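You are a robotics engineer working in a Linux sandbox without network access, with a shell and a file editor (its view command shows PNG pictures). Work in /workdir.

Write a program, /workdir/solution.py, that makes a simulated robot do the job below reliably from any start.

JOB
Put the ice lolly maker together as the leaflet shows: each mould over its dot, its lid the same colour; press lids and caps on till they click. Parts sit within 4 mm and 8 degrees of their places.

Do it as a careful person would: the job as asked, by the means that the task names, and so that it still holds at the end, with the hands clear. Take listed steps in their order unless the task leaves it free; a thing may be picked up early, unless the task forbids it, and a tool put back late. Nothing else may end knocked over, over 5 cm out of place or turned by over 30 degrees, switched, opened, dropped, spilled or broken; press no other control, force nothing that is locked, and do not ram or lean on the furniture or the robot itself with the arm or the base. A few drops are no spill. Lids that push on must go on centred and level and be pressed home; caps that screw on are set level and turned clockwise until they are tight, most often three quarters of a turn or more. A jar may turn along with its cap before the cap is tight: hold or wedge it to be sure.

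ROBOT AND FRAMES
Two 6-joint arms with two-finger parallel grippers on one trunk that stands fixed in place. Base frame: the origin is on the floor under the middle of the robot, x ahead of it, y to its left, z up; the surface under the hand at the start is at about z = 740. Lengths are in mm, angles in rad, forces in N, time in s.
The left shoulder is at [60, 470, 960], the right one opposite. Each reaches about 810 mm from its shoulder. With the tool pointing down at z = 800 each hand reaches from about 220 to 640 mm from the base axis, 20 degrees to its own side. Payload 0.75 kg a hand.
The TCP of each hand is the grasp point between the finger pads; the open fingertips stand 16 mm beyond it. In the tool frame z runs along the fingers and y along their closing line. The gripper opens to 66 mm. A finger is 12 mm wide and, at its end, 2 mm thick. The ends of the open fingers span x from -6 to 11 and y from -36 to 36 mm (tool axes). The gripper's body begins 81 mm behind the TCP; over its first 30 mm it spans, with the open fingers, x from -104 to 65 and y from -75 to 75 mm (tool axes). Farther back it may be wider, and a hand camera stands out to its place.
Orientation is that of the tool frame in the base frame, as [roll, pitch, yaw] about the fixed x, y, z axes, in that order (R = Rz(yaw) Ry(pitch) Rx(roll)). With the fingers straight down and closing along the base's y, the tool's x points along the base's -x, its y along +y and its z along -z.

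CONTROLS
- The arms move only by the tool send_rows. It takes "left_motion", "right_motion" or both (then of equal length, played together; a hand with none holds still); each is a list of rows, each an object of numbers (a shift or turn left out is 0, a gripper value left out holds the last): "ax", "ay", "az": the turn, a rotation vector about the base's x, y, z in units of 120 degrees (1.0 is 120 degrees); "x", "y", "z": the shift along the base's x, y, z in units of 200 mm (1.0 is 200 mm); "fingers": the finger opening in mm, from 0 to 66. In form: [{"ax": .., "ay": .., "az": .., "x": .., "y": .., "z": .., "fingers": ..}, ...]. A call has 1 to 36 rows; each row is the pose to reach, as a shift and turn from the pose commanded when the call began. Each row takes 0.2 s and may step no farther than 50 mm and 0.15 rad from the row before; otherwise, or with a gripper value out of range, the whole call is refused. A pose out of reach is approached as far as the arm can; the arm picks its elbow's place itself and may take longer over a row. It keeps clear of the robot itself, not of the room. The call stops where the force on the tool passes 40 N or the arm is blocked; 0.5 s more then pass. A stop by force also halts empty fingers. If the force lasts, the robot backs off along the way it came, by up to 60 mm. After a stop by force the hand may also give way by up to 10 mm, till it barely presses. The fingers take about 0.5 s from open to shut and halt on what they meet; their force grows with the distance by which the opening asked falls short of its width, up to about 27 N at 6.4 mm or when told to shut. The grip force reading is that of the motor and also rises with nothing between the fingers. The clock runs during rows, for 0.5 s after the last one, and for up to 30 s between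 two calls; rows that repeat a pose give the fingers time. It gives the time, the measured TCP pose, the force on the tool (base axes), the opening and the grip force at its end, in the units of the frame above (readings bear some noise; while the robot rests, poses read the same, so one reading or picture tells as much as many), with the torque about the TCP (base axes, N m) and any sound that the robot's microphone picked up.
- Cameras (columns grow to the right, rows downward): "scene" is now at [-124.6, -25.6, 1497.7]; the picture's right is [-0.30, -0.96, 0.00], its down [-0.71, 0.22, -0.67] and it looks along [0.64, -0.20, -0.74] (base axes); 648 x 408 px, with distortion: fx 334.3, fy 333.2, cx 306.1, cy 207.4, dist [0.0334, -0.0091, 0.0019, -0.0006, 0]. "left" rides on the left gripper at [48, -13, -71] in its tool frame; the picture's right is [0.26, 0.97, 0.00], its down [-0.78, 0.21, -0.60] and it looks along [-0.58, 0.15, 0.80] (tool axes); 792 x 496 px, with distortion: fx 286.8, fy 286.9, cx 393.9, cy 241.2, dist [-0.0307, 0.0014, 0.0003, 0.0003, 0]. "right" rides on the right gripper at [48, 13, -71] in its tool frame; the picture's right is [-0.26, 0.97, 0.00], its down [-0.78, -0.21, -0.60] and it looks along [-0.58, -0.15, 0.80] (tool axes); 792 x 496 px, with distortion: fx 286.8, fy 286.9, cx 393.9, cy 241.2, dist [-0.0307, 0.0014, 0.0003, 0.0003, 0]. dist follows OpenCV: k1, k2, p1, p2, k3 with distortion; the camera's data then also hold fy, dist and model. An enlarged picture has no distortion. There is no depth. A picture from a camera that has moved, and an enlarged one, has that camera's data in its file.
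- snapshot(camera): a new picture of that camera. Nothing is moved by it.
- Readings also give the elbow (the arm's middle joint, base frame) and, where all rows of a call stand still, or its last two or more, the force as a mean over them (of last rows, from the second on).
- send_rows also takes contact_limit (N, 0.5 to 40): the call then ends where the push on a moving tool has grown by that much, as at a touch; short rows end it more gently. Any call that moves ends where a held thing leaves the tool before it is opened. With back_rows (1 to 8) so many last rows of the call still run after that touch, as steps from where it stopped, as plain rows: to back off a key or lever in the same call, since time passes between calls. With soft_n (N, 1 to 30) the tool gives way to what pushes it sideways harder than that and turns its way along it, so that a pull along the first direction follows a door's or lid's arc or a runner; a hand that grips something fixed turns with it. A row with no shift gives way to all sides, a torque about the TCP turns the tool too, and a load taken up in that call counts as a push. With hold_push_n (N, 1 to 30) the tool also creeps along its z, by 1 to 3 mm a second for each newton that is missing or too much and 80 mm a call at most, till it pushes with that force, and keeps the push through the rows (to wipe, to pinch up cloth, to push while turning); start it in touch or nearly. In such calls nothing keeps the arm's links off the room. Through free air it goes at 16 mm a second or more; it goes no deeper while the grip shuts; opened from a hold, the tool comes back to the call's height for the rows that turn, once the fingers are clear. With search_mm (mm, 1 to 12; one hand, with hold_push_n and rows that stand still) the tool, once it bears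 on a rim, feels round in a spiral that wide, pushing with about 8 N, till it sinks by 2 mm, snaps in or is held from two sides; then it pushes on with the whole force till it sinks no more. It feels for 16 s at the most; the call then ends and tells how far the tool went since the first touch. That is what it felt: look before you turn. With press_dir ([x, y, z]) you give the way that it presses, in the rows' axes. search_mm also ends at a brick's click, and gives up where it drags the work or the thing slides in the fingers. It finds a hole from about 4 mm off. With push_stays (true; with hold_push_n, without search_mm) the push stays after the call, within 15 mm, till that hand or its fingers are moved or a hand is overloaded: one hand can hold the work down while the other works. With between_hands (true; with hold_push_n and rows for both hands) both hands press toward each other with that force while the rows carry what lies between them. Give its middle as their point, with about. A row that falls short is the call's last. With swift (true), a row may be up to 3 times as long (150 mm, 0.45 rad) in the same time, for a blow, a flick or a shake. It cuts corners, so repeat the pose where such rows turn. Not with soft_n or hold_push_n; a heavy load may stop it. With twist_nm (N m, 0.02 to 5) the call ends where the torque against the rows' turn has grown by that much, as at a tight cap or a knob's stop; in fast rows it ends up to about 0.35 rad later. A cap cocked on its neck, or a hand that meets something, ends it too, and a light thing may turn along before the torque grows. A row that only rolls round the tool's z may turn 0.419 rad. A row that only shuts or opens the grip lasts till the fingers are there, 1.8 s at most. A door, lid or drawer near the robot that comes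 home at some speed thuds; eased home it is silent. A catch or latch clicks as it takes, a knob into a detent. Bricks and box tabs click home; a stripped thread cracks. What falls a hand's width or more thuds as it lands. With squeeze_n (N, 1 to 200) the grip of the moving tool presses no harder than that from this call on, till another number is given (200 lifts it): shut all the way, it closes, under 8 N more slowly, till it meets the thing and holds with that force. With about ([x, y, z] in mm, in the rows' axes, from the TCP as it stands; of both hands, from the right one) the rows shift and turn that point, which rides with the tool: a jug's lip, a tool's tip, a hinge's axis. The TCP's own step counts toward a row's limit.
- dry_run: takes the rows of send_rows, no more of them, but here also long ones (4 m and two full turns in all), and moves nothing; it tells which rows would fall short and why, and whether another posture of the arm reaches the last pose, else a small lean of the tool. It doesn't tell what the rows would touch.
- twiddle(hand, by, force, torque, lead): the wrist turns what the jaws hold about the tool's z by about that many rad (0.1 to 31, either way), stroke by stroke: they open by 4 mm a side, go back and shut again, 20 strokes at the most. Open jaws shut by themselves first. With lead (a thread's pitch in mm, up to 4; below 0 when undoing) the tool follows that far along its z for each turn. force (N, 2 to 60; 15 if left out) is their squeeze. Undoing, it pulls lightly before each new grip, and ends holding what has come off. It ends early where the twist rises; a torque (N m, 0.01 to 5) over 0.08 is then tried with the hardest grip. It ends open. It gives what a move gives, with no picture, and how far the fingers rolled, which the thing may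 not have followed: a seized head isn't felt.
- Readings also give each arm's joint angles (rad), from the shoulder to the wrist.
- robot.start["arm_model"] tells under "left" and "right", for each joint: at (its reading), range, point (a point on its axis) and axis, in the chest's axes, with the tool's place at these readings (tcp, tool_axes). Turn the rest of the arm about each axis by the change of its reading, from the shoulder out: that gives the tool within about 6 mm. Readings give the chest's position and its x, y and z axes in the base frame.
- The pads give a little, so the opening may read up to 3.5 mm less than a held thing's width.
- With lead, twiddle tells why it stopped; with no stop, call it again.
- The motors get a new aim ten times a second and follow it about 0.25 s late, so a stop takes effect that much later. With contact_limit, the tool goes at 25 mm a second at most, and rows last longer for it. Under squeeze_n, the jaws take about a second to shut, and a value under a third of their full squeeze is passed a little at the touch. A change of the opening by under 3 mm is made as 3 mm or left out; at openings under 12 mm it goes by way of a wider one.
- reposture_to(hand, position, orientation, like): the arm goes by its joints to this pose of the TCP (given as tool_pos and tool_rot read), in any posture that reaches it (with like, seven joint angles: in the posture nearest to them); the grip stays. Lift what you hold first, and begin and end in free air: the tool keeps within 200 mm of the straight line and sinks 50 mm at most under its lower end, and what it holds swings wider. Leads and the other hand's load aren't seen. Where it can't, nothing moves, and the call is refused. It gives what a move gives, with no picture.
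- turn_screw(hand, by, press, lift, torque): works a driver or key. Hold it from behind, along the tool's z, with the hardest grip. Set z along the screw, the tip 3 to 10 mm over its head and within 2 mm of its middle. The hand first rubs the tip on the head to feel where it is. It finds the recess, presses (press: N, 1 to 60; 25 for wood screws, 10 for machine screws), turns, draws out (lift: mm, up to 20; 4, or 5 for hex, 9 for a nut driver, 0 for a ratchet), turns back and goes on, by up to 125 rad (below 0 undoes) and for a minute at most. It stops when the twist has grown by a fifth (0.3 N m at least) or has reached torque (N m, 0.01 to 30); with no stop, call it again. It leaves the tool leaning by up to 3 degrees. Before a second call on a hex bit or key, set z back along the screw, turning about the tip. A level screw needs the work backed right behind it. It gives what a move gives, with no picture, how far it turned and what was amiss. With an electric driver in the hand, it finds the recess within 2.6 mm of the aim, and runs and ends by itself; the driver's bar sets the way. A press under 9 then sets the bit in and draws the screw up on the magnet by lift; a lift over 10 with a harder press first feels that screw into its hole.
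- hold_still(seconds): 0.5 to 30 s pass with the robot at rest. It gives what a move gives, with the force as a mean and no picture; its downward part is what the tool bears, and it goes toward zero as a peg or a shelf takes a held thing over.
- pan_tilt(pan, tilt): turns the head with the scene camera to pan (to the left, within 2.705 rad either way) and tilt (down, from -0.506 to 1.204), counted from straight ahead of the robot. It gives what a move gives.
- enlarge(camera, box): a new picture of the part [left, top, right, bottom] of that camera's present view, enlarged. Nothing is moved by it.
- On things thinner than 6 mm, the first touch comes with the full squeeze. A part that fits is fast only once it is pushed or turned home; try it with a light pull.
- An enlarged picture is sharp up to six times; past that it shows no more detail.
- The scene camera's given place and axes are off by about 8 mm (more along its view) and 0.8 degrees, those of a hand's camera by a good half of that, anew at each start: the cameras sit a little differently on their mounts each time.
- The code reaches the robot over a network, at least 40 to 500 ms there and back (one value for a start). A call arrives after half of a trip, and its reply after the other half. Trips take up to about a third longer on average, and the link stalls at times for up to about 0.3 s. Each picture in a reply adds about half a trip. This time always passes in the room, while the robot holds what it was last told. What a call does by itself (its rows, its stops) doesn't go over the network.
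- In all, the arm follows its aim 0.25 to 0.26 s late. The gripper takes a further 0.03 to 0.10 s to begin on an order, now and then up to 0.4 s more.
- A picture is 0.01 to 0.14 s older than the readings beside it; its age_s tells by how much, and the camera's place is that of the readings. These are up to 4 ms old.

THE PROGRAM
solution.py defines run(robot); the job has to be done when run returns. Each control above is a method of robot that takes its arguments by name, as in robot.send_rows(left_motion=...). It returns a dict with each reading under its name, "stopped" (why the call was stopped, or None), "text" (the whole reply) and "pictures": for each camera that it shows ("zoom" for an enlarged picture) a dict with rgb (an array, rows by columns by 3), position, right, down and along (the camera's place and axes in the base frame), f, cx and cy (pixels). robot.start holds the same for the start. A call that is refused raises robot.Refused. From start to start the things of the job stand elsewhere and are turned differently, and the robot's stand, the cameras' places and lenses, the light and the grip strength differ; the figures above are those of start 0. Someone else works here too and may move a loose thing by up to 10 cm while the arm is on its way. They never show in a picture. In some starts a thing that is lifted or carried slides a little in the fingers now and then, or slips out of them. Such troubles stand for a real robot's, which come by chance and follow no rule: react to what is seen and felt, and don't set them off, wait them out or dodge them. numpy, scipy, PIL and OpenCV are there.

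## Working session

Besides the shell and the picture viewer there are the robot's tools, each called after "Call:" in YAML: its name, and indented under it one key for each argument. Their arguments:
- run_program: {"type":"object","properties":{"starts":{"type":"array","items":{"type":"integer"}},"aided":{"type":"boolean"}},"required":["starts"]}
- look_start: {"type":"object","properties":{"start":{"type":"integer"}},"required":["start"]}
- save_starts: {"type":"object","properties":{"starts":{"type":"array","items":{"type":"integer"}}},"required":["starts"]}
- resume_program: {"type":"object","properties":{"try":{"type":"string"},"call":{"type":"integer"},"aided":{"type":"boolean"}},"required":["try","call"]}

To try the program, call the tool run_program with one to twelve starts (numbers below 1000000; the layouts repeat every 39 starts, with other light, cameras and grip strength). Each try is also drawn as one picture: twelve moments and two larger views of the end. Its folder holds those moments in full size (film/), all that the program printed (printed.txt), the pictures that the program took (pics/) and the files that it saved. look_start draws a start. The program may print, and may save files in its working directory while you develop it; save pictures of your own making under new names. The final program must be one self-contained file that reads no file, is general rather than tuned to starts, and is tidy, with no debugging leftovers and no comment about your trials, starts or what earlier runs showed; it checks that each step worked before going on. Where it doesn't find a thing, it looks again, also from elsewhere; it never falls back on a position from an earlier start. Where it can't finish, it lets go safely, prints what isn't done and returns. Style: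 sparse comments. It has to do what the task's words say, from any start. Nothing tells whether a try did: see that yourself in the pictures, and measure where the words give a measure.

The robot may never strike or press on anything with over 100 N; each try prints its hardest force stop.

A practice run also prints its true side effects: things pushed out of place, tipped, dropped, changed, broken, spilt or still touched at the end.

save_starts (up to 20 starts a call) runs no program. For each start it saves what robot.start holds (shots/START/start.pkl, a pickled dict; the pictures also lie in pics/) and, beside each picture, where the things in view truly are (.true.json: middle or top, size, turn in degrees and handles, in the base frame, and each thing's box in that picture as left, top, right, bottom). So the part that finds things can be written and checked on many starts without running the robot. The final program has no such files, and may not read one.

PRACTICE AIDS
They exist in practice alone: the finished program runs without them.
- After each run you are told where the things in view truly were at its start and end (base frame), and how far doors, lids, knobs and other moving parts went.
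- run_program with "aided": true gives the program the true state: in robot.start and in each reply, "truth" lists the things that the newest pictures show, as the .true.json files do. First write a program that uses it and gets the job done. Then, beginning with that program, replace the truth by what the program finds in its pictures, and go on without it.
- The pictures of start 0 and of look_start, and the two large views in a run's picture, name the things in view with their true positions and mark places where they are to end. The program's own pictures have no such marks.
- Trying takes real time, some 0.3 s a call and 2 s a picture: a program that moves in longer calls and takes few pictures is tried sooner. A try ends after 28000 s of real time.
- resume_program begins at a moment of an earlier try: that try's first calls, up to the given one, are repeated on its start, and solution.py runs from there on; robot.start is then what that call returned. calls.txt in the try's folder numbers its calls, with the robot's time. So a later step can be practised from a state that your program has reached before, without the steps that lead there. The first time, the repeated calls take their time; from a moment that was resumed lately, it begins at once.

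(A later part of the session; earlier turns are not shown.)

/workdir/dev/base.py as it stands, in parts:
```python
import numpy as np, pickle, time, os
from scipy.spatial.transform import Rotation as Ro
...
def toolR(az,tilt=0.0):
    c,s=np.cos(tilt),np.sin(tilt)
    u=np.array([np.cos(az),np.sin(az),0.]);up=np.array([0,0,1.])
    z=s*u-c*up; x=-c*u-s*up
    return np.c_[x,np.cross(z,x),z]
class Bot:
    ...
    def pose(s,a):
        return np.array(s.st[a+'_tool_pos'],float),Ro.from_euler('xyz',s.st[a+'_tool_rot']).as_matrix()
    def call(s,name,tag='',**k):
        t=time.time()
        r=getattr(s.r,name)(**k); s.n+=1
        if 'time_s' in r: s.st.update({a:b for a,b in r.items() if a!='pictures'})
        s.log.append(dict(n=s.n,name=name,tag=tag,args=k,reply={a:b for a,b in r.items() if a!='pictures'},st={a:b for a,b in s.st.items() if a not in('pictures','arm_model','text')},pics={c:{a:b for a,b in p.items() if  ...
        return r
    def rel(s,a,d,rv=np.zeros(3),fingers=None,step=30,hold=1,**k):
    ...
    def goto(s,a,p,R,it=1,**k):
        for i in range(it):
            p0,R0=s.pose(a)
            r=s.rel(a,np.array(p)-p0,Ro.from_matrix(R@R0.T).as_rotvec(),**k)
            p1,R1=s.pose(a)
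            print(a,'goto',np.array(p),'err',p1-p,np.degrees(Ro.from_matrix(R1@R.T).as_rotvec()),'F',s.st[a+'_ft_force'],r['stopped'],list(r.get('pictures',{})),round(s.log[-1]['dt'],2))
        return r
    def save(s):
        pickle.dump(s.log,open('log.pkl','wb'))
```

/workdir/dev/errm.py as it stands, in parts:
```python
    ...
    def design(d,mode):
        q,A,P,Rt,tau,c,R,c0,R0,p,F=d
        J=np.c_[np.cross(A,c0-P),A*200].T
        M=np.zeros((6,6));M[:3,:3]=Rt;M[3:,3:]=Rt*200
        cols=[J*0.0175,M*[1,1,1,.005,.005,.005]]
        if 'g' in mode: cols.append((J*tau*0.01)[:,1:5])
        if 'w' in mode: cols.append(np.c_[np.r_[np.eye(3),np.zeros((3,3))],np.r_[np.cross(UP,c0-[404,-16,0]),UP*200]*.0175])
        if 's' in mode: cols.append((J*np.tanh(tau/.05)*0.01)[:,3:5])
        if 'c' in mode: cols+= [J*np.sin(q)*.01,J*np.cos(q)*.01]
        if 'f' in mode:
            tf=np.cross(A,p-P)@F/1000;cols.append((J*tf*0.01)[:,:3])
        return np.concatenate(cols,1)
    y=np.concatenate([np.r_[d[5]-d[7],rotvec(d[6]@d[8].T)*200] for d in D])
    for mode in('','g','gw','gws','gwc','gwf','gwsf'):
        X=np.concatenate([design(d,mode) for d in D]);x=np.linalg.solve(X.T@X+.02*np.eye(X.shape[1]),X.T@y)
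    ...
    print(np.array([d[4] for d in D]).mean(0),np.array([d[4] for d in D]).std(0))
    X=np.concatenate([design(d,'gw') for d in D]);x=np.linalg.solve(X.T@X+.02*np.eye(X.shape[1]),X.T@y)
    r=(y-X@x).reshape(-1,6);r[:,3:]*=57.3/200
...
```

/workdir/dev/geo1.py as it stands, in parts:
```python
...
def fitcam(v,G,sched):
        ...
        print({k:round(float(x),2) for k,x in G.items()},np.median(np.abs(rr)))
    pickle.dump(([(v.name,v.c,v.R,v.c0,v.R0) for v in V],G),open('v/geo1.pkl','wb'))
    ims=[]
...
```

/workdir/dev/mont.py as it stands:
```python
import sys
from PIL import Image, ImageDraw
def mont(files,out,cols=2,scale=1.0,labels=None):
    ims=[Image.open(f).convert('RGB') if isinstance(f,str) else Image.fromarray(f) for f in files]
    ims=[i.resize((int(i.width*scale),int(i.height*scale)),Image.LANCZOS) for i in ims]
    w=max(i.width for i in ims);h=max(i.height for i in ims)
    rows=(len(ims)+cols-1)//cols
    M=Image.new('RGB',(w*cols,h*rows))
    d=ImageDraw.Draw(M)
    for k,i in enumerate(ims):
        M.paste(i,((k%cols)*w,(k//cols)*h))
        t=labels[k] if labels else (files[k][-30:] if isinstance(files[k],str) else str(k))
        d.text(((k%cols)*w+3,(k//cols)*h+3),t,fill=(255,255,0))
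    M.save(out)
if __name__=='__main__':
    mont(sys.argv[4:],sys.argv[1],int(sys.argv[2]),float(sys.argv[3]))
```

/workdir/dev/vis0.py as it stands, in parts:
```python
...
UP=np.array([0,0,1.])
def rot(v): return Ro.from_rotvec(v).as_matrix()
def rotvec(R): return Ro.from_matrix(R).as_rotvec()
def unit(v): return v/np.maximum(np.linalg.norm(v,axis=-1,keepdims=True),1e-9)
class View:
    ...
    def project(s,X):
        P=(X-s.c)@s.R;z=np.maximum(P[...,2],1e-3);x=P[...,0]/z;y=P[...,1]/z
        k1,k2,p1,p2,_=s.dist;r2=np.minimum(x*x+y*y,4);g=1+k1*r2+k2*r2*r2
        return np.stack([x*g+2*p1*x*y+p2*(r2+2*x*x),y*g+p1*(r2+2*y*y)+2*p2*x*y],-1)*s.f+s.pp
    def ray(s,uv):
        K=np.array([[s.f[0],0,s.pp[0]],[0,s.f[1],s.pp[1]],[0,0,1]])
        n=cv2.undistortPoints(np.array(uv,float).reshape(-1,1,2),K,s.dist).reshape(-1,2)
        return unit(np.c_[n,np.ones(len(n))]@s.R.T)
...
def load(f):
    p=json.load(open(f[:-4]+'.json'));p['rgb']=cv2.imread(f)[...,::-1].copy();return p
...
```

```bash
cd /workdir; python3 - <<'E'
s=open('dev/errm.py').read()
s=s.replace("        if 's' in mode:","        if 't' in mode: cols.append(np.array([np.r_[np.cross(e,c0-P[0]),e*200]*.0175 for e in np.eye(3)[:2]]).T)\n        if 'k' in mode: cols.append(np.r_[c0-[404,-16,750],0,0,0][:,None]*.01)\n        if 'p' in mode: cols.append(np.array([np.r_[np.cross(e,c0-p),e*200]*.0175 for e in np.eye(3)]).T)\n        if 's' in mode:")
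s=s.replace("('','g','gw','gws','gwc','gwf','gwsf')","('t','gt','gwt','gwtk','gwp','gwtp','gwtf','gwts')")
s=s.replace("design(d,'gw')","design(d,'gwt')")
open('dev/errm.py','w').write(s)
E
python3 dev/errm.py | grep -v dq
```

```text
right t [0.86 1.01 0.51 0.21 0.16 0.24] 
      [ 0.14 -1.64  1.76  0.78 -1.47 -0.61 -2.33 -4.06 12.55  1.15 -4.85  1.68 -1.47 -1.05]
right gt [0.76 0.73 0.63 0.17 0.12 0.11] 
      [ 0.14  0.7   1.46  0.75 -2.05 -0.52 -4.69 -4.05 13.28  1.24 -5.1   1.29 -0.01  0.39  5.41  2.59  0.69 -2.63]
right gwt [0.44 0.48 0.45 0.09 0.07 0.11] 
      [  0.09   0.38   0.39   0.83  -1.06   0.03  -6.76  -2.96   6.99   1.77  -2.47   0.22  -0.03   0.2    1.16   0.51  -3.1   -4.14 -12.14   0.39   0.18  -2.29]
right gwtk [0.44 0.47 0.46 0.09 0.07 0.11] 
      [  0.09   0.37   0.43   0.83  -1.05   0.03  -6.61  -2.93   6.48   1.77  -2.43   0.22  -0.02   0.16   1.12   0.5   -3.2   -4.28 -12.18   0.38   0.18  -2.29  -0.2 ]
right gwp [0.74 0.51 0.77 0.11 0.1  0.2 ] 
      [-0.66 -0.02 -0.1   2.34 -0.74  0.75 -6.55 -3.73  5.18  0.45 -2.18  0.77 -0.11  0.42  0.31 -0.78 -2.11 -2.8  -7.21 -0.57 -1.41 -3.49  3.02]
right gwtp [0.46 0.44 0.48 0.09 0.07 0.11] 
      [  0.11   0.49   0.08   0.82  -0.96   0.12  -6.75  -3.14   6.27   2.09  -2.06   0.33  -0.06   0.35   0.89   0.24  -2.62  -3.48 -10.09   0.25  -0.13  -2.16   0.45  -0.19   0.26]
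right gwtf [0.45 0.47 0.43 0.1  0.07 0.11] 
      [  0.09   0.45   0.21   0.83  -1.12   0.03  -6.76  -2.99   6.94   1.75  -2.58   0.22  -0.04   0.32   1.37   0.67  -2.89  -3.86 -11.99   0.38   0.22  -2.33   0.01  -0.04   0.01]
right gwts [0.44 0.49 0.45 0.09 0.07 0.11] 
      [  0.09   0.37   0.4    0.83  -1.04   0.04  -6.74  -2.96   6.99   1.77  -2.45   0.21  -0.03   0.2    1.22   0.52  -3.09  -4.13 -12.17   0.39   0.18  -2.3   -0.02  -0.04]
[ 0.    6.71  3.69  0.04  0.22 -0.  ] [0.   1.12 0.16 0.22 0.12 0.  ]
left t [0.96 0.83 1.86 0.13 0.17 0.15] 
      [ 1.15 -0.52  0.26 -3.49  1.55  2.11 -4.48 -0.12 11.89 -0.12 -0.25 -0.33  1.13 -1.33]
left gt [0.75 0.61 0.91 0.18 0.28 0.1 ] 
      [ 1.17  0.57 -0.82 -3.52  1.67  2.15 -5.94  0.    9.61 -0.03 -2.04 -0.28 -0.37  0.52  1.28 -0.59  1.78 -0.87]
left gwt [0.43 0.5  0.62 0.07 0.13 0.08] 
      [  1.21  -1.91  -0.57  -3.49   2.61   1.72  -5.95   1.68   2.55   0.63   0.32  -0.23  -0.15   0.27  -2.55  -2.28   1.24  -2.03 -15.19   0.5    2.37  -0.55]
left gwtk [0.43 0.5  0.62 0.07 0.13 0.08] 
      [  1.21  -1.91  -0.57  -3.49   2.61   1.72  -5.94   1.68   2.54   0.63   0.32  -0.23  -0.15   0.27  -2.55  -2.28   1.24  -2.03 -15.18   0.5    2.37  -0.55  -0.01]
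left gwp [0.76 0.7  1.13 0.1  0.17 0.16] 
      [  0.6   -0.65  -0.74  -2.29   2.39   2.15  -6.49   2.59   2.68   2.     1.27  -1.06  -0.12   0.47  -0.93  -1.92   1.44  -2.35 -15.68   1.26   1.89  -2.86  -2.28]
left gwtp [0.47 0.46 0.6  0.06 0.12 0.09] 
      [  1.39  -1.87  -0.9   -3.88   2.73   1.43  -5.79   0.97   1.95   0.4    0.66  -0.    -0.2    0.42  -3.04  -2.61   1.76  -2.72 -11.73   0.02   3.06  -0.47  -0.97   0.34   1.11]
left gwtf [0.45 0.46 0.59 0.07 0.13 0.08] 
      [  1.21  -2.04  -0.26  -3.49   2.69   1.71  -5.92   1.66   2.68   0.71   0.35  -0.22  -0.15   0.1   -2.77  -2.51   1.11  -1.86 -15.24   0.52   2.49  -0.49  -0.05   0.05  -0.01]
left gwts [0.43 0.51 0.61 0.07 0.13 0.08] 
      [  1.21  -1.99  -0.65  -3.49   2.69   1.71  -5.93   1.68   2.43   0.65   0.3   -0.27  -0.15   0.29  -2.75  -2.19   1.21  -1.99 -15.26   0.5    2.46  -0.49   0.02  -0.14]
[ 0.    7.3   3.77  0.07  0.22 -0.  ] [0.   1.19 0.15 0.21 0.14 0.  ]
```

```bash
cd /workdir; sed -i 's/^import numpy as np, pickle, time, os/import numpy as np, pickle, time, os, builtins\n_f=open("log.txt","w")\ndef print(*a): builtins.print(*a,file=_f,flush=True)/' dev/base.py; cat dev/base.py > solution.py; cat >> solution.py <<'E'
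def run(robot):
    b=Bot(robot)
    rad=np.radians
    b.goto('left',[300,420,1000],toolR(rad(-10)))
    a='right'
    b.goto(a,[420,-60,900],toolR(rad(60),rad(15)))
    p0,R0=b.pose(a);cmd=np.zeros(3)
    def show(t):
        p,R=b.pose(a);print(t,'cmd',cmd,'pos',p-p0,'rot',np.degrees(Ro.from_matrix(R@R0.T).as_rotvec()),'F',b.st[a+'_ft_force'],b.st['time_s'])
    for k in range(3):
        b.call('hold_still',seconds=1.0);show('hold')
    for ax in range(3):
        for d in [1]*5+[-1]*10+[1]*5:
            e=np.zeros(3);e[ax]=d;cmd+=e
            b.rel(a,e,hold=0);show('step')
        b.call('hold_still',seconds=1.0);show('hold')
    for d in(-10,-10,-5,-5,30,-30,30):
        e=np.array([0,0,d*1.]);cmd+=e
        b.rel(a,e,step=5,hold=0);show('z')
        b.rel(a,0*e,hold=2);show('  still')
    b.save()
E
```

```text
(no output)
```

Call:
run_program:
  starts: [0]

```text
start 0: the program ran to its end; ended at 95 s after 82 calls; force stops 0; side effects: none; picture: runs/005_start0/film.png
truly, at the start (base frame, mm): lolly stand base middle [404.0, -16.0, 754.0], turned -83.0 degrees; mould plate middle [536.0, -10.0, 757.0], turned -85.0 degrees; stand post middle [445.0, -245.0, 793.0], turned -97.0 degrees; stand post middle [495.0, -251.0, 793.0], turned -97.0 degrees; red lolly mould middle [439.0, 203.0, 784.0], turned -131.0 degrees; lolly stick middle [439.0, -289.0, 795.0], turned -97.0 degrees; yellow lolly mould middle [298.0, 44.0, 784.0], turned 167.0 degrees; lolly stick middle [434.0, -334.0, 795.0], turned -97.0 degrees; green lolly mould middle [512.0, 207.0, 784.0], turned 94.0 degrees; lolly stick middle [489.0, -296.0, 795.0], turned -97.0 degrees; blue lolly mould middle [307.0, 220.0, 784.0], turned -66.0 degrees; lolly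 stick middle [483.0, -340.0, 795.0], turned -97.0 degrees; post cap middle [307.0, -62.0, 748.0], turned -80.0 degrees; post cap middle [258.0, 150.0, 748.0], turned -128.0 degrees; red mould lid middle [278.0, -342.0, 750.0], turned -144.0 degrees; yellow mould lid middle [595.0, -358.0, 750.0], turned 102.0 degrees
truly, at the end (base frame, mm): lolly stand base middle [404.0, -16.0, 754.0], turned -83.0 degrees; mould plate middle [536.0, -10.0, 757.0], turned -85.0 degrees; stand post middle [445.0, -245.0, 793.0], turned -97.0 degrees; stand post middle [495.0, -251.0, 793.0], turned -97.0 degrees; red lolly mould middle [439.0, 203.0, 784.0], turned -131.0 degrees; lolly stick middle [439.0, -289.0, 795.0], turned -97.0 degrees; yellow lolly mould middle [298.0, 44.0, 784.0], turned 167.0 degrees; lolly stick middle [434.0, -334.0, 795.0], turned -97.0 degrees; green lolly mould middle [512.0, 207.0, 784.0], turned 94.0 degrees; lolly stick middle [489.0, -296.0, 795.0], turned -97.0 degrees; blue lolly mould middle [307.0, 220.0, 784.0], turned -66.0 degrees; lolly stick middle [483.0, -340.0, 795.0], turned -97.0 degrees; post cap middle [307.0, -62.0, 748.0], turned -80.0 degrees; post cap middle [258.0, 150.0, 748.0], turned -128.0 degrees; red mould lid middle [278.0, -342.0, 750.0], turned -144.0 degrees; yellow mould lid middle [595.0, -358.0, 750.0], turned 102.0 degrees
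```

```bash
cd /workdir; cat $(ls -d runs/* | tail -1)/log.txt
```

```text
left goto [ 300  420 1000] err [-0.3 -0.5  3.1] [-0.64  0.52  0.23] F [9.1, -2.6, 2.5] None [] 1.31
right goto [420 -60 900] err [-3.6 -2.2  0. ] [-0.04  1.28  0.31] F [-7.5, -7.7, 1.4] None [] 1.37
hold cmd [0. 0. 0.] pos [0.3 0.2 0.1] rot [ 0.05 -0.03  0.  ] F [-6.4, -6.3, 0.9] 7.3
hold cmd [0. 0. 0.] pos [0.5 0.4 0.2] rot [ 0.05 -0.03  0.  ] F [-6.4, -7.1, 1.2] 9.0
hold cmd [0. 0. 0.] pos [0.5 0.4 0.1] rot [ 0.05 -0.03  0.  ] F [-5.7, -4.7, 0.8] 10.8
step cmd [1. 0. 0.] pos [0.8 0.4 0.1] rot [ 0.15 -0.09  0.06] F [-7.1, -6.2, 1.7] 11.8
step cmd [2. 0. 0.] pos [ 1.2  0.4 -0.2] rot [ 0.15 -0.09  0.06] F [-6.3, -5.9, 0.7] 12.7
step cmd [3. 0. 0.] pos [ 3.7  0.8 -0.6] rot [ 0.25 -0.14  0.06] F [-10.2, -8.3, 0.2] 13.7
step cmd [4. 0. 0.] pos [ 4.4  0.2 -0.7] rot [ 0.3  -0.17  0.06] F [-7.3, -7.1, 1.0] 14.7
step cmd [5. 0. 0.] pos [5.6 0.6 0. ] rot [ 0.3  -0.17  0.06] F [-9.5, -9.6, -0.6] 15.6
step cmd [4. 0. 0.] pos [5.7 0.7 0. ] rot [ 0.3  -0.17  0.06] F [-5.3, -4.4, 0.3] 16.6
step cmd [3. 0. 0.] pos [ 5.7  0.7 -0.1] rot [ 0.3  -0.17  0.06] F [-2.1, -2.8, 2.2] 17.6
step cmd [2. 0. 0.] pos [ 5.7  0.7 -0.2] rot [ 0.35 -0.2   0.  ] F [0.7, 0.5, 0.8] 18.5
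step cmd [1. 0. 0.] pos [ 5.6  0.7 -0.3] rot [ 0.27 -0.22 -0.13] F [3.1, 3.0, 3.8] 19.5
step cmd [0. 0. 0.] pos [ 4.3  0.1 -2.4] rot [ 0.08  0.02 -0.1 ] F [6.3, 6.3, 1.0] 20.5
step cmd [-1.  0.  0.] pos [ 3.6  0.5 -2.3] rot [ 0.18 -0.04 -0.1 ] F [3.3, 3.3, 1.2] 21.4
step cmd [-2.  0.  0.] pos [ 1.7  0.5 -4.4] rot [ 0.08  0.14 -0.07] F [6.0, 6.5, 1.8] 22.4
step cmd [-3.  0.  0.] pos [ 1.5  0.5 -4.5] rot [ 0.08  0.14 -0.07] F [6.1, 6.5, 1.0] 23.4
step cmd [-4.  0.  0.] pos [ 0.7  0.3 -5.9] rot [-0.07  0.23 -0.07] F [7.3, 7.3, 2.0] 24.4
step cmd [-5.  0.  0.] pos [-1.3  0.2 -7.4] rot [-0.16  0.41 -0.16] F [8.6, 9.3, 0.0] 25.3
step cmd [-4.  0.  0.] pos [-1.2  0.4 -7.3] rot [-0.16  0.41 -0.16] F [2.1, 2.1, -1.4] 26.3
step cmd [-3.  0.  0.] pos [-1.2  0.4 -7.2] rot [-0.16  0.41 -0.16] F [2.3, 2.6, -0.8] 27.4
step cmd [-2.  0.  0.] pos [-1.1  0.4 -7. ] rot [-0.06  0.36 -0.16] F [-1.6, -1.2, -1.5] 28.4
step cmd [-1.  0.  0.] pos [-0.3  1.2 -5.5] rot [-0.02  0.2  -0.07] F [-5.6, -5.3, -2.8] 29.3
step cmd [0. 0. 0.] pos [-0.1  1.4 -5.2] rot [0.08 0.14 0.04] F [-6.7, -6.0, -2.6] 30.3
hold cmd [0. 0. 0.] pos [ 0.1  1.7 -4.9] rot [0.08 0.14 0.04] F [-5.9, -5.4, -1.4] 32.0
step cmd [0. 1. 0.] pos [ 0.1  1.7 -4.8] rot [0.08 0.14 0.04] F [-5.5, -6.2, -3.9] 33.0
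step cmd [0. 2. 0.] pos [ 0.9  2.7 -3.2] rot [ 0.3  -0.05 -0.03] F [-7.9, -8.7, -2.6] 34.0
step cmd [0. 3. 0.] pos [ 1.6  3.5 -1.3] rot [ 0.35 -0.08 -0.03] F [-8.3, -8.5, -1.8] 35.1
step cmd [0. 4. 0.] pos [ 2.   3.9 -0.6] rot [ 0.47 -0.21 -0.1 ] F [-9.4, -10.5, -1.2] 36.1
step cmd [0. 5. 0.] pos [ 2.7  4.4 -0.6] rot [ 0.47 -0.21 -0.1 ] F [-9.2, -10.0, -1.2] 37.1
step cmd [0. 4. 0.] pos [ 2.8  4.5 -0.6] rot [ 0.47 -0.21 -0.1 ] F [-2.2, -2.1, 1.8] 38.1
step cmd [0. 3. 0.] pos [ 2.8  4.5 -0.7] rot [ 0.47 -0.21 -0.1 ] F [-2.4, -2.6, 0.2] 39.0
step cmd [0. 2. 0.] pos [ 2.7  4.5 -0.8] rot [ 0.47 -0.21 -0.1 ] F [-0.7, -1.1, 0.3] 40.0
step cmd [0. 1. 0.] pos [ 2.5  4.3 -1.6] rot [ 0.37 -0.15 -0.1 ] F [4.1, 4.6, 0.8] 41.0
step cmd [0. 0. 0.] pos [ 1.   2.6 -4.4] rot [0.08 0.14 0.04] F [6.2, 7.0, 1.4] 42.1
step cmd [ 0. -1.  0.] pos [ 1.   1.2 -5.5] rot [-0.12  0.26 -0.02] F [7.3, 9.0, 1.0] 43.0
step cmd [ 0. -2.  0.] pos [ 1.7  0.4 -5.5] rot [-0.12  0.26  0.1 ] F [6.0, 6.4, 0.6] 44.1
step cmd [ 0. -3.  0.] pos [ 1.3 -1.2 -7.8] rot [-0.26  0.34  0.16] F [9.1, 9.4, 0.7] 45.0
step cmd [ 0. -4.  0.] pos [ 1.4 -2.1 -8.6] rot [-0.36  0.4   0.16] F [10.2, 9.5, -0.2] 46.1
step cmd [ 0. -5.  0.] pos [ 1.2 -2.7 -9.3] rot [-0.46  0.46  0.04] F [9.4, 11.8, -0.6] 47.1
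step cmd [ 0. -4.  0.] pos [ 1.2 -2.8 -9.2] rot [-0.46  0.46  0.04] F [8.7, 10.0, -0.3] 48.1
step cmd [ 0. -3.  0.] pos [ 1.2 -2.8 -9.1] rot [-0.46  0.46  0.04] F [3.0, 4.1, -2.2] 49.1
step cmd [ 0. -2.  0.] pos [ 1.2 -2.8 -8.9] rot [-0.36  0.4   0.04] F [0.1, 0.9, -2.2] 50.0
step cmd [ 0. -1.  0.] pos [ 1.7 -2.5 -8.3] rot [-0.26  0.34  0.04] F [-3.2, -3.8, -2.5] 50.9
step cmd [0. 0. 0.] pos [ 1.8 -2.3 -8. ] rot [-0.31  0.37 -0.13] F [-3.7, -4.8, -3.0] 51.9
hold cmd [0. 0. 0.] pos [ 1.9 -2.  -7.2] rot [-0.21  0.32 -0.13] F [-3.6, -4.0, -3.8] 53.7
step cmd [0. 0. 1.] pos [ 2.6 -1.4 -6.1] rot [-0.12  0.26 -0.07] F [-4.3, -5.4, -4.4] 54.6
step cmd [0. 0. 2.] pos [ 2.4 -1.4 -5.9] rot [-0.21  0.32 -0.19] F [-2.1, -2.9, -3.7] 55.6
step cmd [0. 0. 3.] pos [ 2.4 -1.3 -5.7] rot [-0.11  0.26 -0.19] F [-2.0, -1.9, -3.6] 56.5
step cmd [0. 0. 4.] pos [ 1.9 -1.2 -4.6] rot [-0.21  0.32 -0.19] F [-3.9, -4.3, -3.5] 57.5
step cmd [0. 0. 5.] pos [ 2.4 -0.7 -3.1] rot [-0.21  0.32 -0.19] F [-3.4, -4.0, -3.4] 58.5
step cmd [0. 0. 4.] pos [ 2.2 -0.4 -3. ] rot [-0.21  0.32 -0.19] F [-1.9, -2.2, -2.4] 59.4
step cmd [0. 0. 3.] pos [ 2.3 -0.3 -2.8] rot [-0.11  0.26 -0.19] F [-1.3, -2.4, -1.6] 60.4
step cmd [0. 0. 2.] pos [ 2.4 -0.3 -2.5] rot [-0.11  0.26 -0.19] F [0.6, -0.2, -0.1] 61.4
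step cmd [0. 0. 1.] pos [ 2.4 -0.2 -2.5] rot [-0.02  0.2  -0.19] F [-0.3, 0.5, -0.6] 62.4
step cmd [0. 0. 0.] pos [ 3.3  0.6 -2.2] rot [ 0.18 -0.04 -0.21] F [3.6, 4.4, 2.7] 63.3
step cmd [ 0.  0. -1.] pos [ 3.5  0.9 -2.4] rot [ 0.28 -0.1  -0.21] F [5.1, 3.9, 2.4] 64.3
step cmd [ 0.  0. -2.] pos [ 3.4  0.8 -2.6] rot [ 0.28 -0.1  -0.21] F [4.5, 4.7, 1.9] 65.2
step cmd [ 0.  0. -3.] pos [ 2.8  0.3 -4.5] rot [ 0.18 -0.04 -0.21] F [4.5, 6.0, 2.6] 66.2
step cmd [ 0.  0. -4.] pos [ 2.8  0.4 -4.7] rot [ 0.28 -0.1  -0.21] F [4.0, 5.3, 2.4] 67.2
step cmd [ 0.  0. -5.] pos [ 3.   0.6 -5. ] rot [ 0.37 -0.15 -0.21] F [4.6, 3.6, 3.4] 68.2
step cmd [ 0.  0. -4.] pos [ 3.   0.7 -5.3] rot [ 0.37 -0.15 -0.21] F [-0.7, -1.4, 1.2] 69.1
step cmd [ 0.  0. -3.] pos [ 3.   0.7 -5.3] rot [ 0.37 -0.15 -0.21] F [-1.1, -1.3, -0.2] 70.1
step cmd [ 0.  0. -2.] pos [ 2.8  0.6 -5.4] rot [ 0.28 -0.1  -0.21] F [-2.6, -2.4, -1.7] 71.1
step cmd [ 0.  0. -1.] pos [ 2.6  0.4 -5.4] rot [ 0.18 -0.04 -0.21] F [-1.0, -1.8, -1.0] 72.1
step cmd [0. 0. 0.] pos [ 2.6  0.4 -5.4] rot [ 0.18 -0.04 -0.21] F [-1.9, -2.6, -1.4] 73.1
hold cmd [0. 0. 0.] pos [ 2.6  0.4 -5.3] rot [ 0.18 -0.04 -0.21] F [-1.6, -2.4, -0.5] 74.8
z cmd [  0.   0. -10.] pos [ 3.7  1.4 -7.2] rot [ 0.64 -0.5  -0.14] F [1.1, 1.3, 3.8] 76.0
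  still cmd [  0.   0. -10.] pos [ 3.6  1.3 -7.6] rot [ 0.54 -0.44 -0.14] F [0.1, 0.4, 3.8] 77.3
z cmd [  0.   0. -20.] pos [  3.9   1.4 -16.2] rot [ 0.64 -0.5  -0.14] F [1.1, 2.1, 3.7] 78.5
  still cmd [  0.   0. -20.] pos [  3.7   1.3 -16.6] rot [ 0.54 -0.44 -0.14] F [0.1, 0.9, 3.7] 79.8
z cmd [  0.   0. -25.] pos [  3.6   1.2 -20.8] rot [ 0.64 -0.5  -0.14] F [1.8, 1.1, 4.0] 80.8
  still cmd [  0.   0. -25.] pos [  3.4   1.2 -21.2] rot [ 0.64 -0.5  -0.14] F [0.5, 0.8, 3.8] 82.1
z cmd [  0.   0. -30.] pos [  3.    0.7 -26.4] rot [ 0.64 -0.5  -0.14] F [0.7, 0.1, 4.1] 83.1
  still cmd [  0.   0. -30.] pos [  2.6   0.9 -27.3] rot [ 0.54 -0.44 -0.14] F [-0.8, -0.7, 4.0] 84.5
z cmd [0. 0. 0.] pos [  0.1  -1.5 -18.2] rot [-0.82  0.99 -0.12] F [0.7, 2.0, -6.8] 86.5
  still cmd [0. 0. 0.] pos [  0.2  -1.3 -17.3] rot [-0.74  1.01  0.01] F [1.7, 1.9, -6.4] 87.8
z cmd [  0.   0. -30.] pos [  3.4   1.6 -25.8] rot [ 0.59 -0.47 -0.14] F [1.3, 1.1, 3.6] 89.8
  still cmd [  0.   0. -30.] pos [  3.2   1.5 -26.3] rot [ 0.59 -0.47 -0.14] F [0.8, 1.9, 4.2] 91.2
z cmd [0. 0. 0.] pos [  0.5  -1.2 -17.4] rot [-0.82  0.99 -0.12] F [1.9, 1.8, -6.5] 93.3
  still cmd [0. 0. 0.] pos [  0.7  -0.9 -16.5] rot [-0.77  0.96 -0.12] F [1.9, 1.9, -6.6] 94.7
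```

```bash
cd /workdir; cat > dev/kin0.py <<'E'
from vis0 import *
def frames(q,sg):
    ax=[[0,0,sg],[0,1,0],[0,1,0],[0,0,sg],[0,1,0],[0,0,sg]];off=[[60,-470*sg,960],[0,0,0],[59.5,0,300],[0,0,200],[0,0,100],[0,0,0]]
    R=np.eye(3);p=np.zeros(3);A=[];P=[]
    for a,o,x in zip(ax,off,q):
        p=p+R@o;A.append(R@a);P.append(p);R=R@rot(np.array(a)*x)
    return p+R@[0,0,199.8],R,np.array(A),np.array(P)
def ik(p,R,q,sg):
    q=q.copy()
    for i in range(20):
        p0,R0,A,P=frames(q,sg);J=np.c_[np.cross(A,p0-P),A*200].T
        q+=np.linalg.solve(J.T@J+1*np.eye(6),J.T@np.r_[p-p0,rotvec(R@R0.T)*200])
    return q
def series(run,a,start):
    sg=1 if a=='right' else -1
    L=pickle.load(open(run+'/log.pkl','rb'));st=pickle.load(open(f'shots/{start}/start.pkl','rb'))
    pc=np.array(st[a+'_tool_pos']);Rc=Ro.from_euler('xyz',st[a+'_tool_rot']).as_matrix();out=[]
    for e in L:
        rows=e['args'].get(a+'_motion')
        if rows:
            r=rows[-1];pc=pc+200*np.array([r[k] for k in'xyz']);Rc=rot(np.array([r[k] for k in('ax','ay','az')])*2*np.pi/3)@Rc
        elif e['name']!='hold_still': continue
        s=e['st'];q=np.delete(s[a+'_joint angles'],2);p,R,A,P=frames(q,sg)
        tau=np.cross(A,p-P)@s[a+'_ft_force']/1000+A@s[a+'_moment']
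        ms=[(0.8,(P[1]+P[2])/2),(0.8,(P[2]+P[4])/2),(0.9,P[4]+R@[-15,0,80])]
        g=np.array([sum(np.cross(x-P[j],[0,0,-9.81*m])@A[j]/1000 for k,(m,x) in enumerate(ms) if k>=[0,0,1,2,2,2][j]) for j in range(6)])
        out.append((q,ik(pc,Rc,q,sg),tau,g))
    return [np.array(x) for x in zip(*out)]
E
cat > dev/hyst.py <<'E'
import sys;sys.path.insert(0,'dev')
from kin0 import *
np.set_printoptions(precision=2,suppress=True,linewidth=220,formatter={'float':lambda x:f'{x:6.1f}'})
q,qc,tau,g=series('runs/005_start0','right',0)
for i in list(range(0,26))+list(range(60,len(q))): print((q[i]-q[0])*1000,'e',(qc[i]-q[i])*1000,'tau*10',tau[i]*10)
print()
q,qc,tau,g=series('runs/004_start0','right',0)
for i in range(1,len(q)): print((q[i]-q[i-1])*100,'e',(qc[i]-q[i])*1000,'tau*10',tau[i]*10,g[i][1:5]*10)
E
python3 dev/hyst.py
```

```text
[   0.0    0.0    0.0    0.0    0.0    0.0] e [   4.0    4.3   -4.8  -21.1  -16.8   14.8] tau*10 [   3.5    1.5   28.5   -0.8   22.9   -0.3]
[   0.0    1.0   -1.0    0.0    0.0    0.0] e [   4.0    3.3   -3.8  -21.1  -16.8   14.8] tau*10 [   4.2    3.6   25.6   -0.2   20.1   -0.4]
[   0.0    1.0   -1.0    0.0    0.0    0.0] e [   4.0    3.3   -3.8  -21.1  -16.8   14.8] tau*10 [   1.0    1.6   25.5   -1.4   20.3   -0.2]
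[   0.0    1.0   -3.0    0.0    0.0    0.0] e [   4.0    3.3   -1.8  -21.1  -16.8   14.8] tau*10 [   6.9    2.2   20.3    0.9   16.1   -0.4]
[  -2.0    1.0   -3.0    0.0   -1.0   -2.0] e [   4.5    5.6   -5.8  -20.7  -14.0   15.2] tau*10 [   6.9   -1.4   23.1    0.6   19.7   -0.2]
[  -2.0    3.0   -3.0    0.0   -1.0   -3.0] e [   3.0    5.9   -9.9  -20.3  -12.2   14.7] tau*10 [   5.0    4.8   25.5   -0.2   19.8   -0.4]
[  -6.0    8.0  -12.0    0.0   -1.0   -5.0] e [   5.5    3.3   -5.0  -20.0  -10.4   15.2] tau*10 [  11.7    5.7   35.2    1.5   24.3   -0.3]
[  -7.0    8.0  -12.0    2.0   -1.0   -7.0] e [   5.0    5.7   -9.1  -21.6   -8.6   15.7] tau*10 [   4.4    0.3   25.0   -0.4   18.9   -0.4]
[  -7.0   12.0  -17.0    2.0    0.0   -9.0] e [   3.5    4.0   -8.2  -21.2   -7.7   16.2] tau*10 [   3.8    8.5   37.2   -0.9   23.4   -0.2]
[  -7.0   12.0  -19.0    2.0    0.0   -9.0] e [   5.0    1.7   -2.1  -21.6   -9.6   17.7] tau*10 [   5.7    1.4   17.2    0.5   12.0   -0.2]
[  -7.0   12.0  -19.0    2.0    0.0   -9.0] e [   6.5   -0.7    2.0  -22.0  -11.4   19.2] tau*10 [  -1.2  -10.2    2.2   -0.8    5.4   -0.4]
[  -7.0   12.0  -19.0    2.0    0.0   -9.0] e [   8.0   -3.1    6.1  -22.3  -13.2   20.7] tau*10 [  -0.7   -3.6   -3.8   -0.6   -0.7   -0.4]
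[  -7.0   12.0  -19.0    2.0    0.0   -7.0] e [   9.5   -5.4   10.2  -22.7  -15.0   20.2] tau*10 [  -1.3  -20.6  -22.1   -0.0   -7.4   -0.3]
[  -7.0   12.0  -12.0    2.0    0.0   -5.0] e [  11.0   -7.7    7.2  -23.1  -16.8   19.8] tau*10 [  -2.3   -7.8  -25.4    0.1  -14.5   -0.4]
[  -6.0   12.0  -12.0    2.0   -3.0   -3.0] e [  11.4  -10.1   11.2  -23.4  -15.6   19.3] tau*10 [  -1.0   -6.8  -14.6    0.3   -6.9   -0.3]
[  -4.0   12.0   -5.0    2.0   -5.0   -2.0] e [  10.9  -12.4    8.2  -23.8  -15.4   19.9] tau*10 [  -0.7  -12.4  -28.2    1.2  -14.9   -0.1]
[  -2.0   12.0   -5.0    2.0   -5.0   -2.0] e [  10.4  -14.7   12.2  -24.2  -17.2   21.4] tau*10 [  -1.5   -8.2  -25.9    0.6  -14.8    0.1]
[  -2.0   12.0    0.0    2.0   -8.0    0.0] e [  11.9  -17.0   11.2  -24.6  -15.9   21.0] tau*10 [  -3.2  -14.2  -32.9    0.4  -17.5   -0.1]
[   1.0   12.0    6.0    2.0  -10.0    4.0] e [  10.5  -19.3    9.1  -24.9  -15.7   18.6] tau*10 [  -1.9   -5.7  -33.8    1.0  -21.7    0.2]
[   1.0   10.0    6.0    2.0  -12.0    4.0] e [   8.9  -15.0    5.2  -24.6  -11.9   17.0] tau*10 [  -1.2    6.1   -3.4    0.1   -4.6    0.2]
[   1.0   10.0    6.0    2.0  -12.0    4.0] e [   7.4  -12.7    1.2  -24.2  -10.2   15.4] tau*10 [  -0.1    2.6   -6.8    0.4   -5.7    0.0]
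[   1.0   10.0    6.0    2.0  -12.0    4.0] e [   5.9  -10.4   -2.8  -23.8   -8.4   13.9] tau*10 [   1.9    8.3    9.6    1.0    3.4    0.4]
[   1.0   10.0    2.0    2.0  -10.0    2.0] e [   4.4   -8.1   -2.8  -23.4   -8.6   14.3] tau*10 [   3.8   17.2   28.4    0.4   13.2    0.0]
[   1.0   10.0    0.0    2.0  -10.0    2.0] e [   3.0   -5.7   -4.8  -23.1   -6.8   12.8] tau*10 [   5.8   17.1   31.5    0.5   15.8    0.0]
[   1.0   10.0   -1.0    2.0   -8.0    0.0] e [   3.0   -5.7   -3.8  -23.1   -8.8   14.8] tau*10 [   4.5   10.3   25.1    0.7   13.8    0.2]
[   1.0   10.0   -1.0    2.0   -8.0    0.0] e [   4.3   -3.2   -8.2  -23.5   -7.0   16.5] tau*10 [  -0.1   23.5   33.7   -0.8   14.9    0.3]
[  -4.0   12.0   -1.0    2.0  -17.0   -2.0] e [   8.0   -2.2    4.1  -22.5  -13.2   15.7] tau*10 [  -5.6  -19.1  -24.8   -1.0   -9.8   -0.1]
[  -4.0   12.0    0.0    2.0  -17.0   -2.0] e [   8.0   -3.3    1.5  -22.6  -10.5   15.9] tau*10 [  -2.4   -5.4    0.5   -0.6    2.4    0.2]
[  -4.0   12.0    0.0    2.0  -17.0   -2.0] e [   8.0   -4.4   -0.1  -22.7   -7.9   16.2] tau*10 [  -0.3    0.0    3.4   -0.1    1.2   -0.0]
[  -4.0   12.0    0.0    2.0  -15.0   -2.0] e [   8.0   -5.5   -1.6  -22.8   -7.2   16.4] tau*10 [   1.5    8.7   13.0   -0.3    4.8    0.1]
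[  -4.0   12.0   -1.0    2.0  -14.0   -2.0] e [   8.0   -6.6   -2.2  -22.9   -5.5   16.6] tau*10 [  -2.8    3.7    6.0   -1.0    1.2    0.1]
[  -4.0   12.0   -1.0    2.0  -14.0   -2.0] e [   8.0   -7.7   -3.8  -23.1   -2.8   16.8] tau*10 [  -1.9    7.0   11.1   -0.7    4.1    0.1]
[  -4.0   12.0   -1.0    2.0  -14.0   -2.0] e [   8.0   -7.7   -3.8  -23.1   -2.8   16.8] tau*10 [  -2.2    1.7    6.9   -1.0    2.8   -0.1]
[  -4.0   12.0    6.0    2.0  -31.0   -3.0] e [   8.0    3.6    4.6  -21.9  -12.5   15.7] tau*10 [   0.4  -18.9  -14.6    0.4   -2.2   -0.0]
[  -4.0   13.0    6.0    2.0  -31.0   -3.0] e [   8.0    2.6    4.6  -21.9  -12.5   15.7] tau*10 [   1.4  -17.9  -10.6   -0.1    0.5   -0.4]
[  -4.0   24.0   18.0    4.0  -54.0   -5.0] e [   8.0    3.8    6.7  -22.7  -15.7   15.5] tau*10 [   3.2  -19.1  -16.2    0.9   -3.4   -0.1]
[  -4.0   24.0   18.0    4.0  -56.0   -7.0] e [   8.0    3.8    6.7  -22.7  -13.7   17.5] tau*10 [   3.5  -17.8  -11.5    0.7   -0.2   -0.6]
[  -4.0   27.0   27.0    4.0  -68.0   -7.0] e [   8.0    7.2    4.2  -22.1  -14.6   16.4] tau*10 [  -2.7  -20.6  -16.5   -1.1   -3.1   -0.6]
[  -4.0   29.0   28.0    4.0  -70.0   -7.0] e [   8.0    5.2    3.2  -22.1  -12.6   16.4] tau*10 [   1.3  -18.6  -12.5   -0.1   -0.8   -0.5]
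[  -4.0   33.0   39.0    4.0  -84.0   -9.0] e [   8.0    7.8   -1.5  -21.4  -11.4   17.3] tau*10 [  -2.5  -19.7  -12.1   -0.7   -0.1    0.1]
[  -4.0   33.0   39.0    6.0  -85.0   -9.0] e [   8.0    7.8   -1.5  -23.4  -10.4   17.3] tau*10 [   1.3  -18.3   -7.4   -0.1    2.6   -0.5]
[  -4.0   31.0    6.0    4.0  -14.0   -5.0] e [   8.0  -26.7  -10.8  -25.1   -2.8   19.8] tau*10 [   3.9   32.6   13.7    1.2   -3.5    0.3]
[  -4.0   31.0    4.0    4.0  -14.0   -5.0] e [   8.0  -26.7   -8.8  -25.1   -2.8   19.8] tau*10 [  -0.5   29.8   10.5   -0.1   -5.0    0.3]
[  -4.0   34.0   34.0    4.0  -82.0   -9.0] e [   8.0    6.8    3.5  -21.4  -13.4   17.3] tau*10 [  -1.2  -18.3  -14.2   -0.3   -2.3   -0.1]
[  -4.0   34.0   35.0    6.0  -82.0   -9.0] e [   8.0    6.8    2.5  -23.4  -13.4   17.3] tau*10 [   3.9  -21.5  -16.6    1.0   -2.7   -0.3]
[  -4.0   33.0    0.0    4.0  -10.0   -3.0] e [   8.0  -28.7   -4.8  -25.1   -6.8   17.8] tau*10 [  -1.9   30.2   10.5   -0.7   -5.4    0.4]
[  -4.0   31.0    0.0    4.0  -10.0   -3.0] e [   8.0  -26.7   -4.8  -25.1   -6.8   17.8] tau*10 [  -1.5   30.9   10.9   -0.1   -5.2    0.5]

[  79.8   44.5   15.2  -49.7 -123.6   54.8] e [  13.4   10.7   -9.6 -138.1    4.1  146.3] tau*10 [  -4.7   -4.7   20.9    0.9   11.3    0.6] [  50.0   32.3    0.4    4.5]
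[   7.0   -4.9  -12.8    7.5   31.8    7.6] e [  15.9  -13.4   -7.4  -41.4    7.7   54.3] tau*10 [  -6.5   25.4   14.6   -1.0    0.8   -0.9] [  50.6   35.9    1.3    3.8]
[ -31.6   26.0  -36.8   74.0   29.6 -140.4] e [   6.3    4.0   -2.7  -23.6  -19.0   20.5] tau*10 [   4.7    2.8   27.4   -2.5   13.9   -0.4] [  66.8   36.8   -1.9    2.8]
[  20.2   14.9  -37.5  -35.1   44.9   92.2] e [   8.5    6.0  -12.4  -18.1    4.0   18.9] tau*10 [  -3.1    8.6   35.0    0.1   20.8   -0.0] [  76.6   38.7    0.3    1.9]
[ -19.5   -0.7   15.7   15.2  -20.6  -77.3] e [   7.1  -19.3    4.8  -22.0  -21.9   20.5] tau*10 [  -2.5    3.4  -35.7   -0.2  -24.4   -0.5] [  74.5   36.9   -1.3    2.0]
[   0.0  -18.7   21.8   11.7  -20.4   -4.2] e [   8.3  -23.1   11.5  -23.2  -28.1   28.0] tau*10 [  -2.0    6.3  -31.5    0.6  -19.7   -1.0] [  65.1   37.6   -1.6    3.0]
[  42.2   19.5  -24.1  -72.1   17.8  186.5] e [   2.7   11.9  -18.8   -5.4   10.2   10.6] tau*10 [ -10.7    7.3   32.6    3.9   18.3    0.6] [  75.2   37.3    3.4    1.3]
[   5.2    0.0  -10.5    9.3   17.1    8.8] e [   1.3    6.2  -11.8    2.5    6.2    7.6] tau*10 [ -10.7   10.3   29.4    0.6   16.0   -0.7] [  75.8   37.9    3.4    1.0]
[ -53.4  -10.1   30.8   80.6  -32.5 -233.2] e [   6.8   -0.4    5.8  -17.9  -29.7   11.1] tau*10 [   7.5    3.3   30.8   -3.5   16.5   -0.7] [  68.7   36.0   -2.6    1.9]
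[  23.9  -19.9   28.6  -49.7  -35.2  112.9] e [  13.8  -12.3    8.9  -56.1  -16.3   63.4] tau*10 [  -2.0    7.8  -26.0   -0.2  -13.3    0.5] [  57.4   36.1    0.2    4.5]
[  -8.0   36.3  -65.3   16.6   65.9  -64.6] e [   3.0    4.0   -1.9  -22.5  -14.4   11.4] tau*10 [   3.4    7.9   33.2    1.2   20.3    0.8] [  79.5   38.5   -1.2    2.0]
[ -41.0  -44.7   62.3   58.2  -24.4  -87.4] e [  -2.6  -20.5   21.0    9.8  -27.0  -19.6] tau*10 [ -12.4    6.4  -27.5    1.7  -22.7   -0.5] [  52.6   36.3   -3.8    0.7]
[  84.5   43.3  -52.3 -118.5   23.1  290.1] e [  -0.3    9.7  -12.0    6.5    4.2    6.4] tau*10 [  -7.2    7.9   32.3    3.5   18.5   -0.6] [  76.7   36.4    3.9    0.2]
[  -0.2  -31.1   31.9    8.1  -16.5  -34.2] e [   3.2  -11.8    7.7   -6.6   -8.5   12.1] tau*10 [   8.3    5.3  -32.3   -3.2  -21.1   -0.0] [  61.2   37.6    3.1    1.7]
[ -33.3   -8.0   38.9   22.5  -70.8  -83.8] e [   5.3   -1.1   -2.3  -72.6   -4.5   75.2] tau*10 [   5.0    6.3  -23.5   -0.6  -10.3   -0.6] [  52.9   34.0    0.4    5.0]
[ -35.8  -25.6    8.4   86.9   33.7 -135.6] e [  10.1  -13.3   13.5  -11.5  -34.6   11.3] tau*10 [  -0.6    9.9   -9.8    1.7   -9.9    0.3] [  40.2   37.1   -2.5    2.5]
[  64.7   43.6  -37.2 -131.3   11.7  231.6] e [   2.6   13.6  -23.2   -7.0   17.3   10.8] tau*10 [  -8.8   -0.1   24.6    3.8   12.6    0.9] [  63.9   34.6    2.9    1.3]
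[ -43.2   25.0  -63.3   73.0   56.7 -189.7] e [   6.4   -5.2    5.6  -18.8  -19.2   10.2] tau*10 [   4.9   13.3   40.6   -0.7   25.3   -0.3] [  81.2   39.0   -1.3    1.6]
[  29.3   -2.7   19.0  -33.2  -25.3  154.4] e [   2.2   13.9  -16.7   -2.6   10.7    8.4] tau*10 [  -5.1   -6.3    7.7    0.3    7.5    0.1] [  78.5   37.6    2.2    1.9]
[  19.4  -13.7   18.0  -21.9    0.0   43.7] e [   0.1  -13.9  -10.3    0.7   14.5    0.1] tau*10 [  10.7    6.5  -32.1   -1.1  -27.4    0.4] [  70.5   36.5    3.4    0.8]
[ -25.4  -22.7   46.0    1.0  -64.2  -65.3] e [   2.6  -10.0   -1.5  -24.5    1.4   22.1] tau*10 [   2.3   10.4  -23.9   -2.0  -11.1   -0.6] [  56.2   35.0    1.2    3.9]
[ -17.9   21.3  -68.7   48.0   87.0  -77.9] e [   3.4    6.2   -6.4  -12.4   -7.5   10.5] tau*10 [   0.3   10.4   36.6   -0.6   21.3   -0.0] [  73.1   39.9   -0.2    2.3]
[  19.3   23.5  -14.3  -18.7   -4.3  107.4] e [  -0.8    9.0  -16.4   -2.4    6.1    3.7] tau*10 [  -4.2    7.6   36.7    2.2   24.6    0.5] [  83.0   38.2    2.0    1.4]
[  -0.3  -34.2   43.9    3.5  -25.5  -52.0] e [   5.8  -14.9   -1.3  -13.5    3.0   17.9] tau*10 [   3.4    0.9  -34.4   -1.7  -21.3   -0.9] [  65.9   38.5    1.2    2.9]
[ -38.9   10.8    3.0   69.5  -17.3 -161.3] e [  10.5    2.3   -1.7  -15.4  -25.9   18.9] tau*10 [   5.9    3.8   27.5   -4.3   13.7   -0.5] [  69.8   36.5   -3.0    1.8]
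[  40.5   15.4  -41.2  -69.0   47.0  206.7] e [   4.2   11.9  -16.6   -5.1   11.1    6.3] tau*10 [   0.7   10.2   35.4    3.3   21.4   -0.1] [  79.5   38.4    1.8    1.3]
[ -87.0  -86.2   80.5   13.3   13.9  -88.7] e [  11.3   -5.1   15.5  -14.9  -16.7   14.1] tau*10 [   2.3    0.8  -19.5    1.3  -16.6    0.1] [  29.3   38.8   -0.0    1.3]
```

```bash
cd /workdir; cat > dev/geo2.py <<'E'
import sys;sys.path.insert(0,'dev')
from geo1 import *
from mont import mont
V,G=pickle.load(open('v/geo1.pkl','rb'))
G.update(sock=116,psock=116,sr=5.8,bz=8.,pz=21.)
Z=[View(load(f'runs/004_start0/pics/00{i}_zoom.png')) for i in(6,7,8,9)]
v=Z[0];c0,R0=v.c.copy(),v.R.copy();v.dark[:]=0
Rb=rot(UP*np.radians(-83));pb=np.array([404,-16,740.])
def up(u): return np.array(u)/1.4
A=[unit(pb+Rb@[(i-1.5)*48,0,8]-v.c) for i in range(4)];B=v.ray([up(u) for u in([236,480],[385,466],[533,453],[680,440])])
v.R=rot(np.cross(B,A).mean(0))@v.R
print(fitcam(v,G,[(14,10),(10,6),(6,3),(4,2),(3,1.5)]),v.c-c0,np.degrees(rotvec(v.R@R0.T)))
for z in Z[1:]: z.c=v.c;z.R=v.R
def rect(v,o,ex,ey,xs,ys,k=6):
    x=np.arange(xs[0],xs[1],1/k);y=np.arange(ys[1],ys[0],-1/k)
    X=o+x[None,:,None]*ex+y[:,None,None]*ey;u=v.project(X).astype(np.float32)
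    im=cv2.remap(v.rgb,u[...,0],u[...,1],cv2.INTER_CUBIC);im=np.clip(im*1.5,0,255).astype(np.uint8)
    for a in range(-300,300,5):
        if xs[0]<=a<xs[1]:
            im[::4,int((a-xs[0])*k)]=(255,0,255) if a%10==0 else(90,0,90)
            if a%10==0:cv2.putText(im,str(a),(int((a-xs[0])*k)-8,12),0,.35,(255,255,0))
        if ys[0]<a<=ys[1]:
            im[int((ys[1]-a)*k),::4]=(255,0,255) if a%10==0 else(90,0,90)
            if a%10==0:cv2.putText(im,str(a),(0,int((ys[1]-a)*k)+3),0,.35,(255,255,0))
    return im
def side(v,xy,xs,ys,k=6):
    o=np.r_[xy,740.];d=unit((o-v.c)*[1,1,0]);return rect(v,o,np.cross(d,UP),UP,xs,ys,k)
if __name__=='__main__':
    mont([rect(Z[0],pb+[0,0,8],Rb[:,0],Rb[:,1],(80,145),(-50,50),8),rect(Z[0],pb+[0,0,28],Rb[:,0],Rb[:,1],(95,140),(-20,20),14),
      rect(Z[0],np.array([G['px'],G['py'],761]),*rot(UP*np.radians(G['pyaw'])).T[:2],(50,140),(-40,40),7)],'v/b.png',3,1)
    ims=[side(Z[1],[445,-245],(-20,20),(0,110),7),side(Z[1],[439,-289],(-20,20),(0,115),7),side(Z[3],[298,44],(-25,25),(-15,110),7),side(Z[3],[307,-62],(-18,18),(-15,35),12),side(Z[1],[595,-358],(-26,26),(-20,40),9)]
    W=sum(i.shape[1] for i in ims);M=np.zeros((900,W,3),np.uint8);o=0
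    for i in ims:M[:i.shape[0],o:o+i.shape[1]]=i;o+=i.shape[1]
    cv2.imwrite('v/a.png',M[...,::-1])
E
python3 dev/geo2.py
```

```text
(442, np.float64(0.46257805760717985)) [-19.98  -8.06 -24.44] [-0.23 -2.12  0.17]
```

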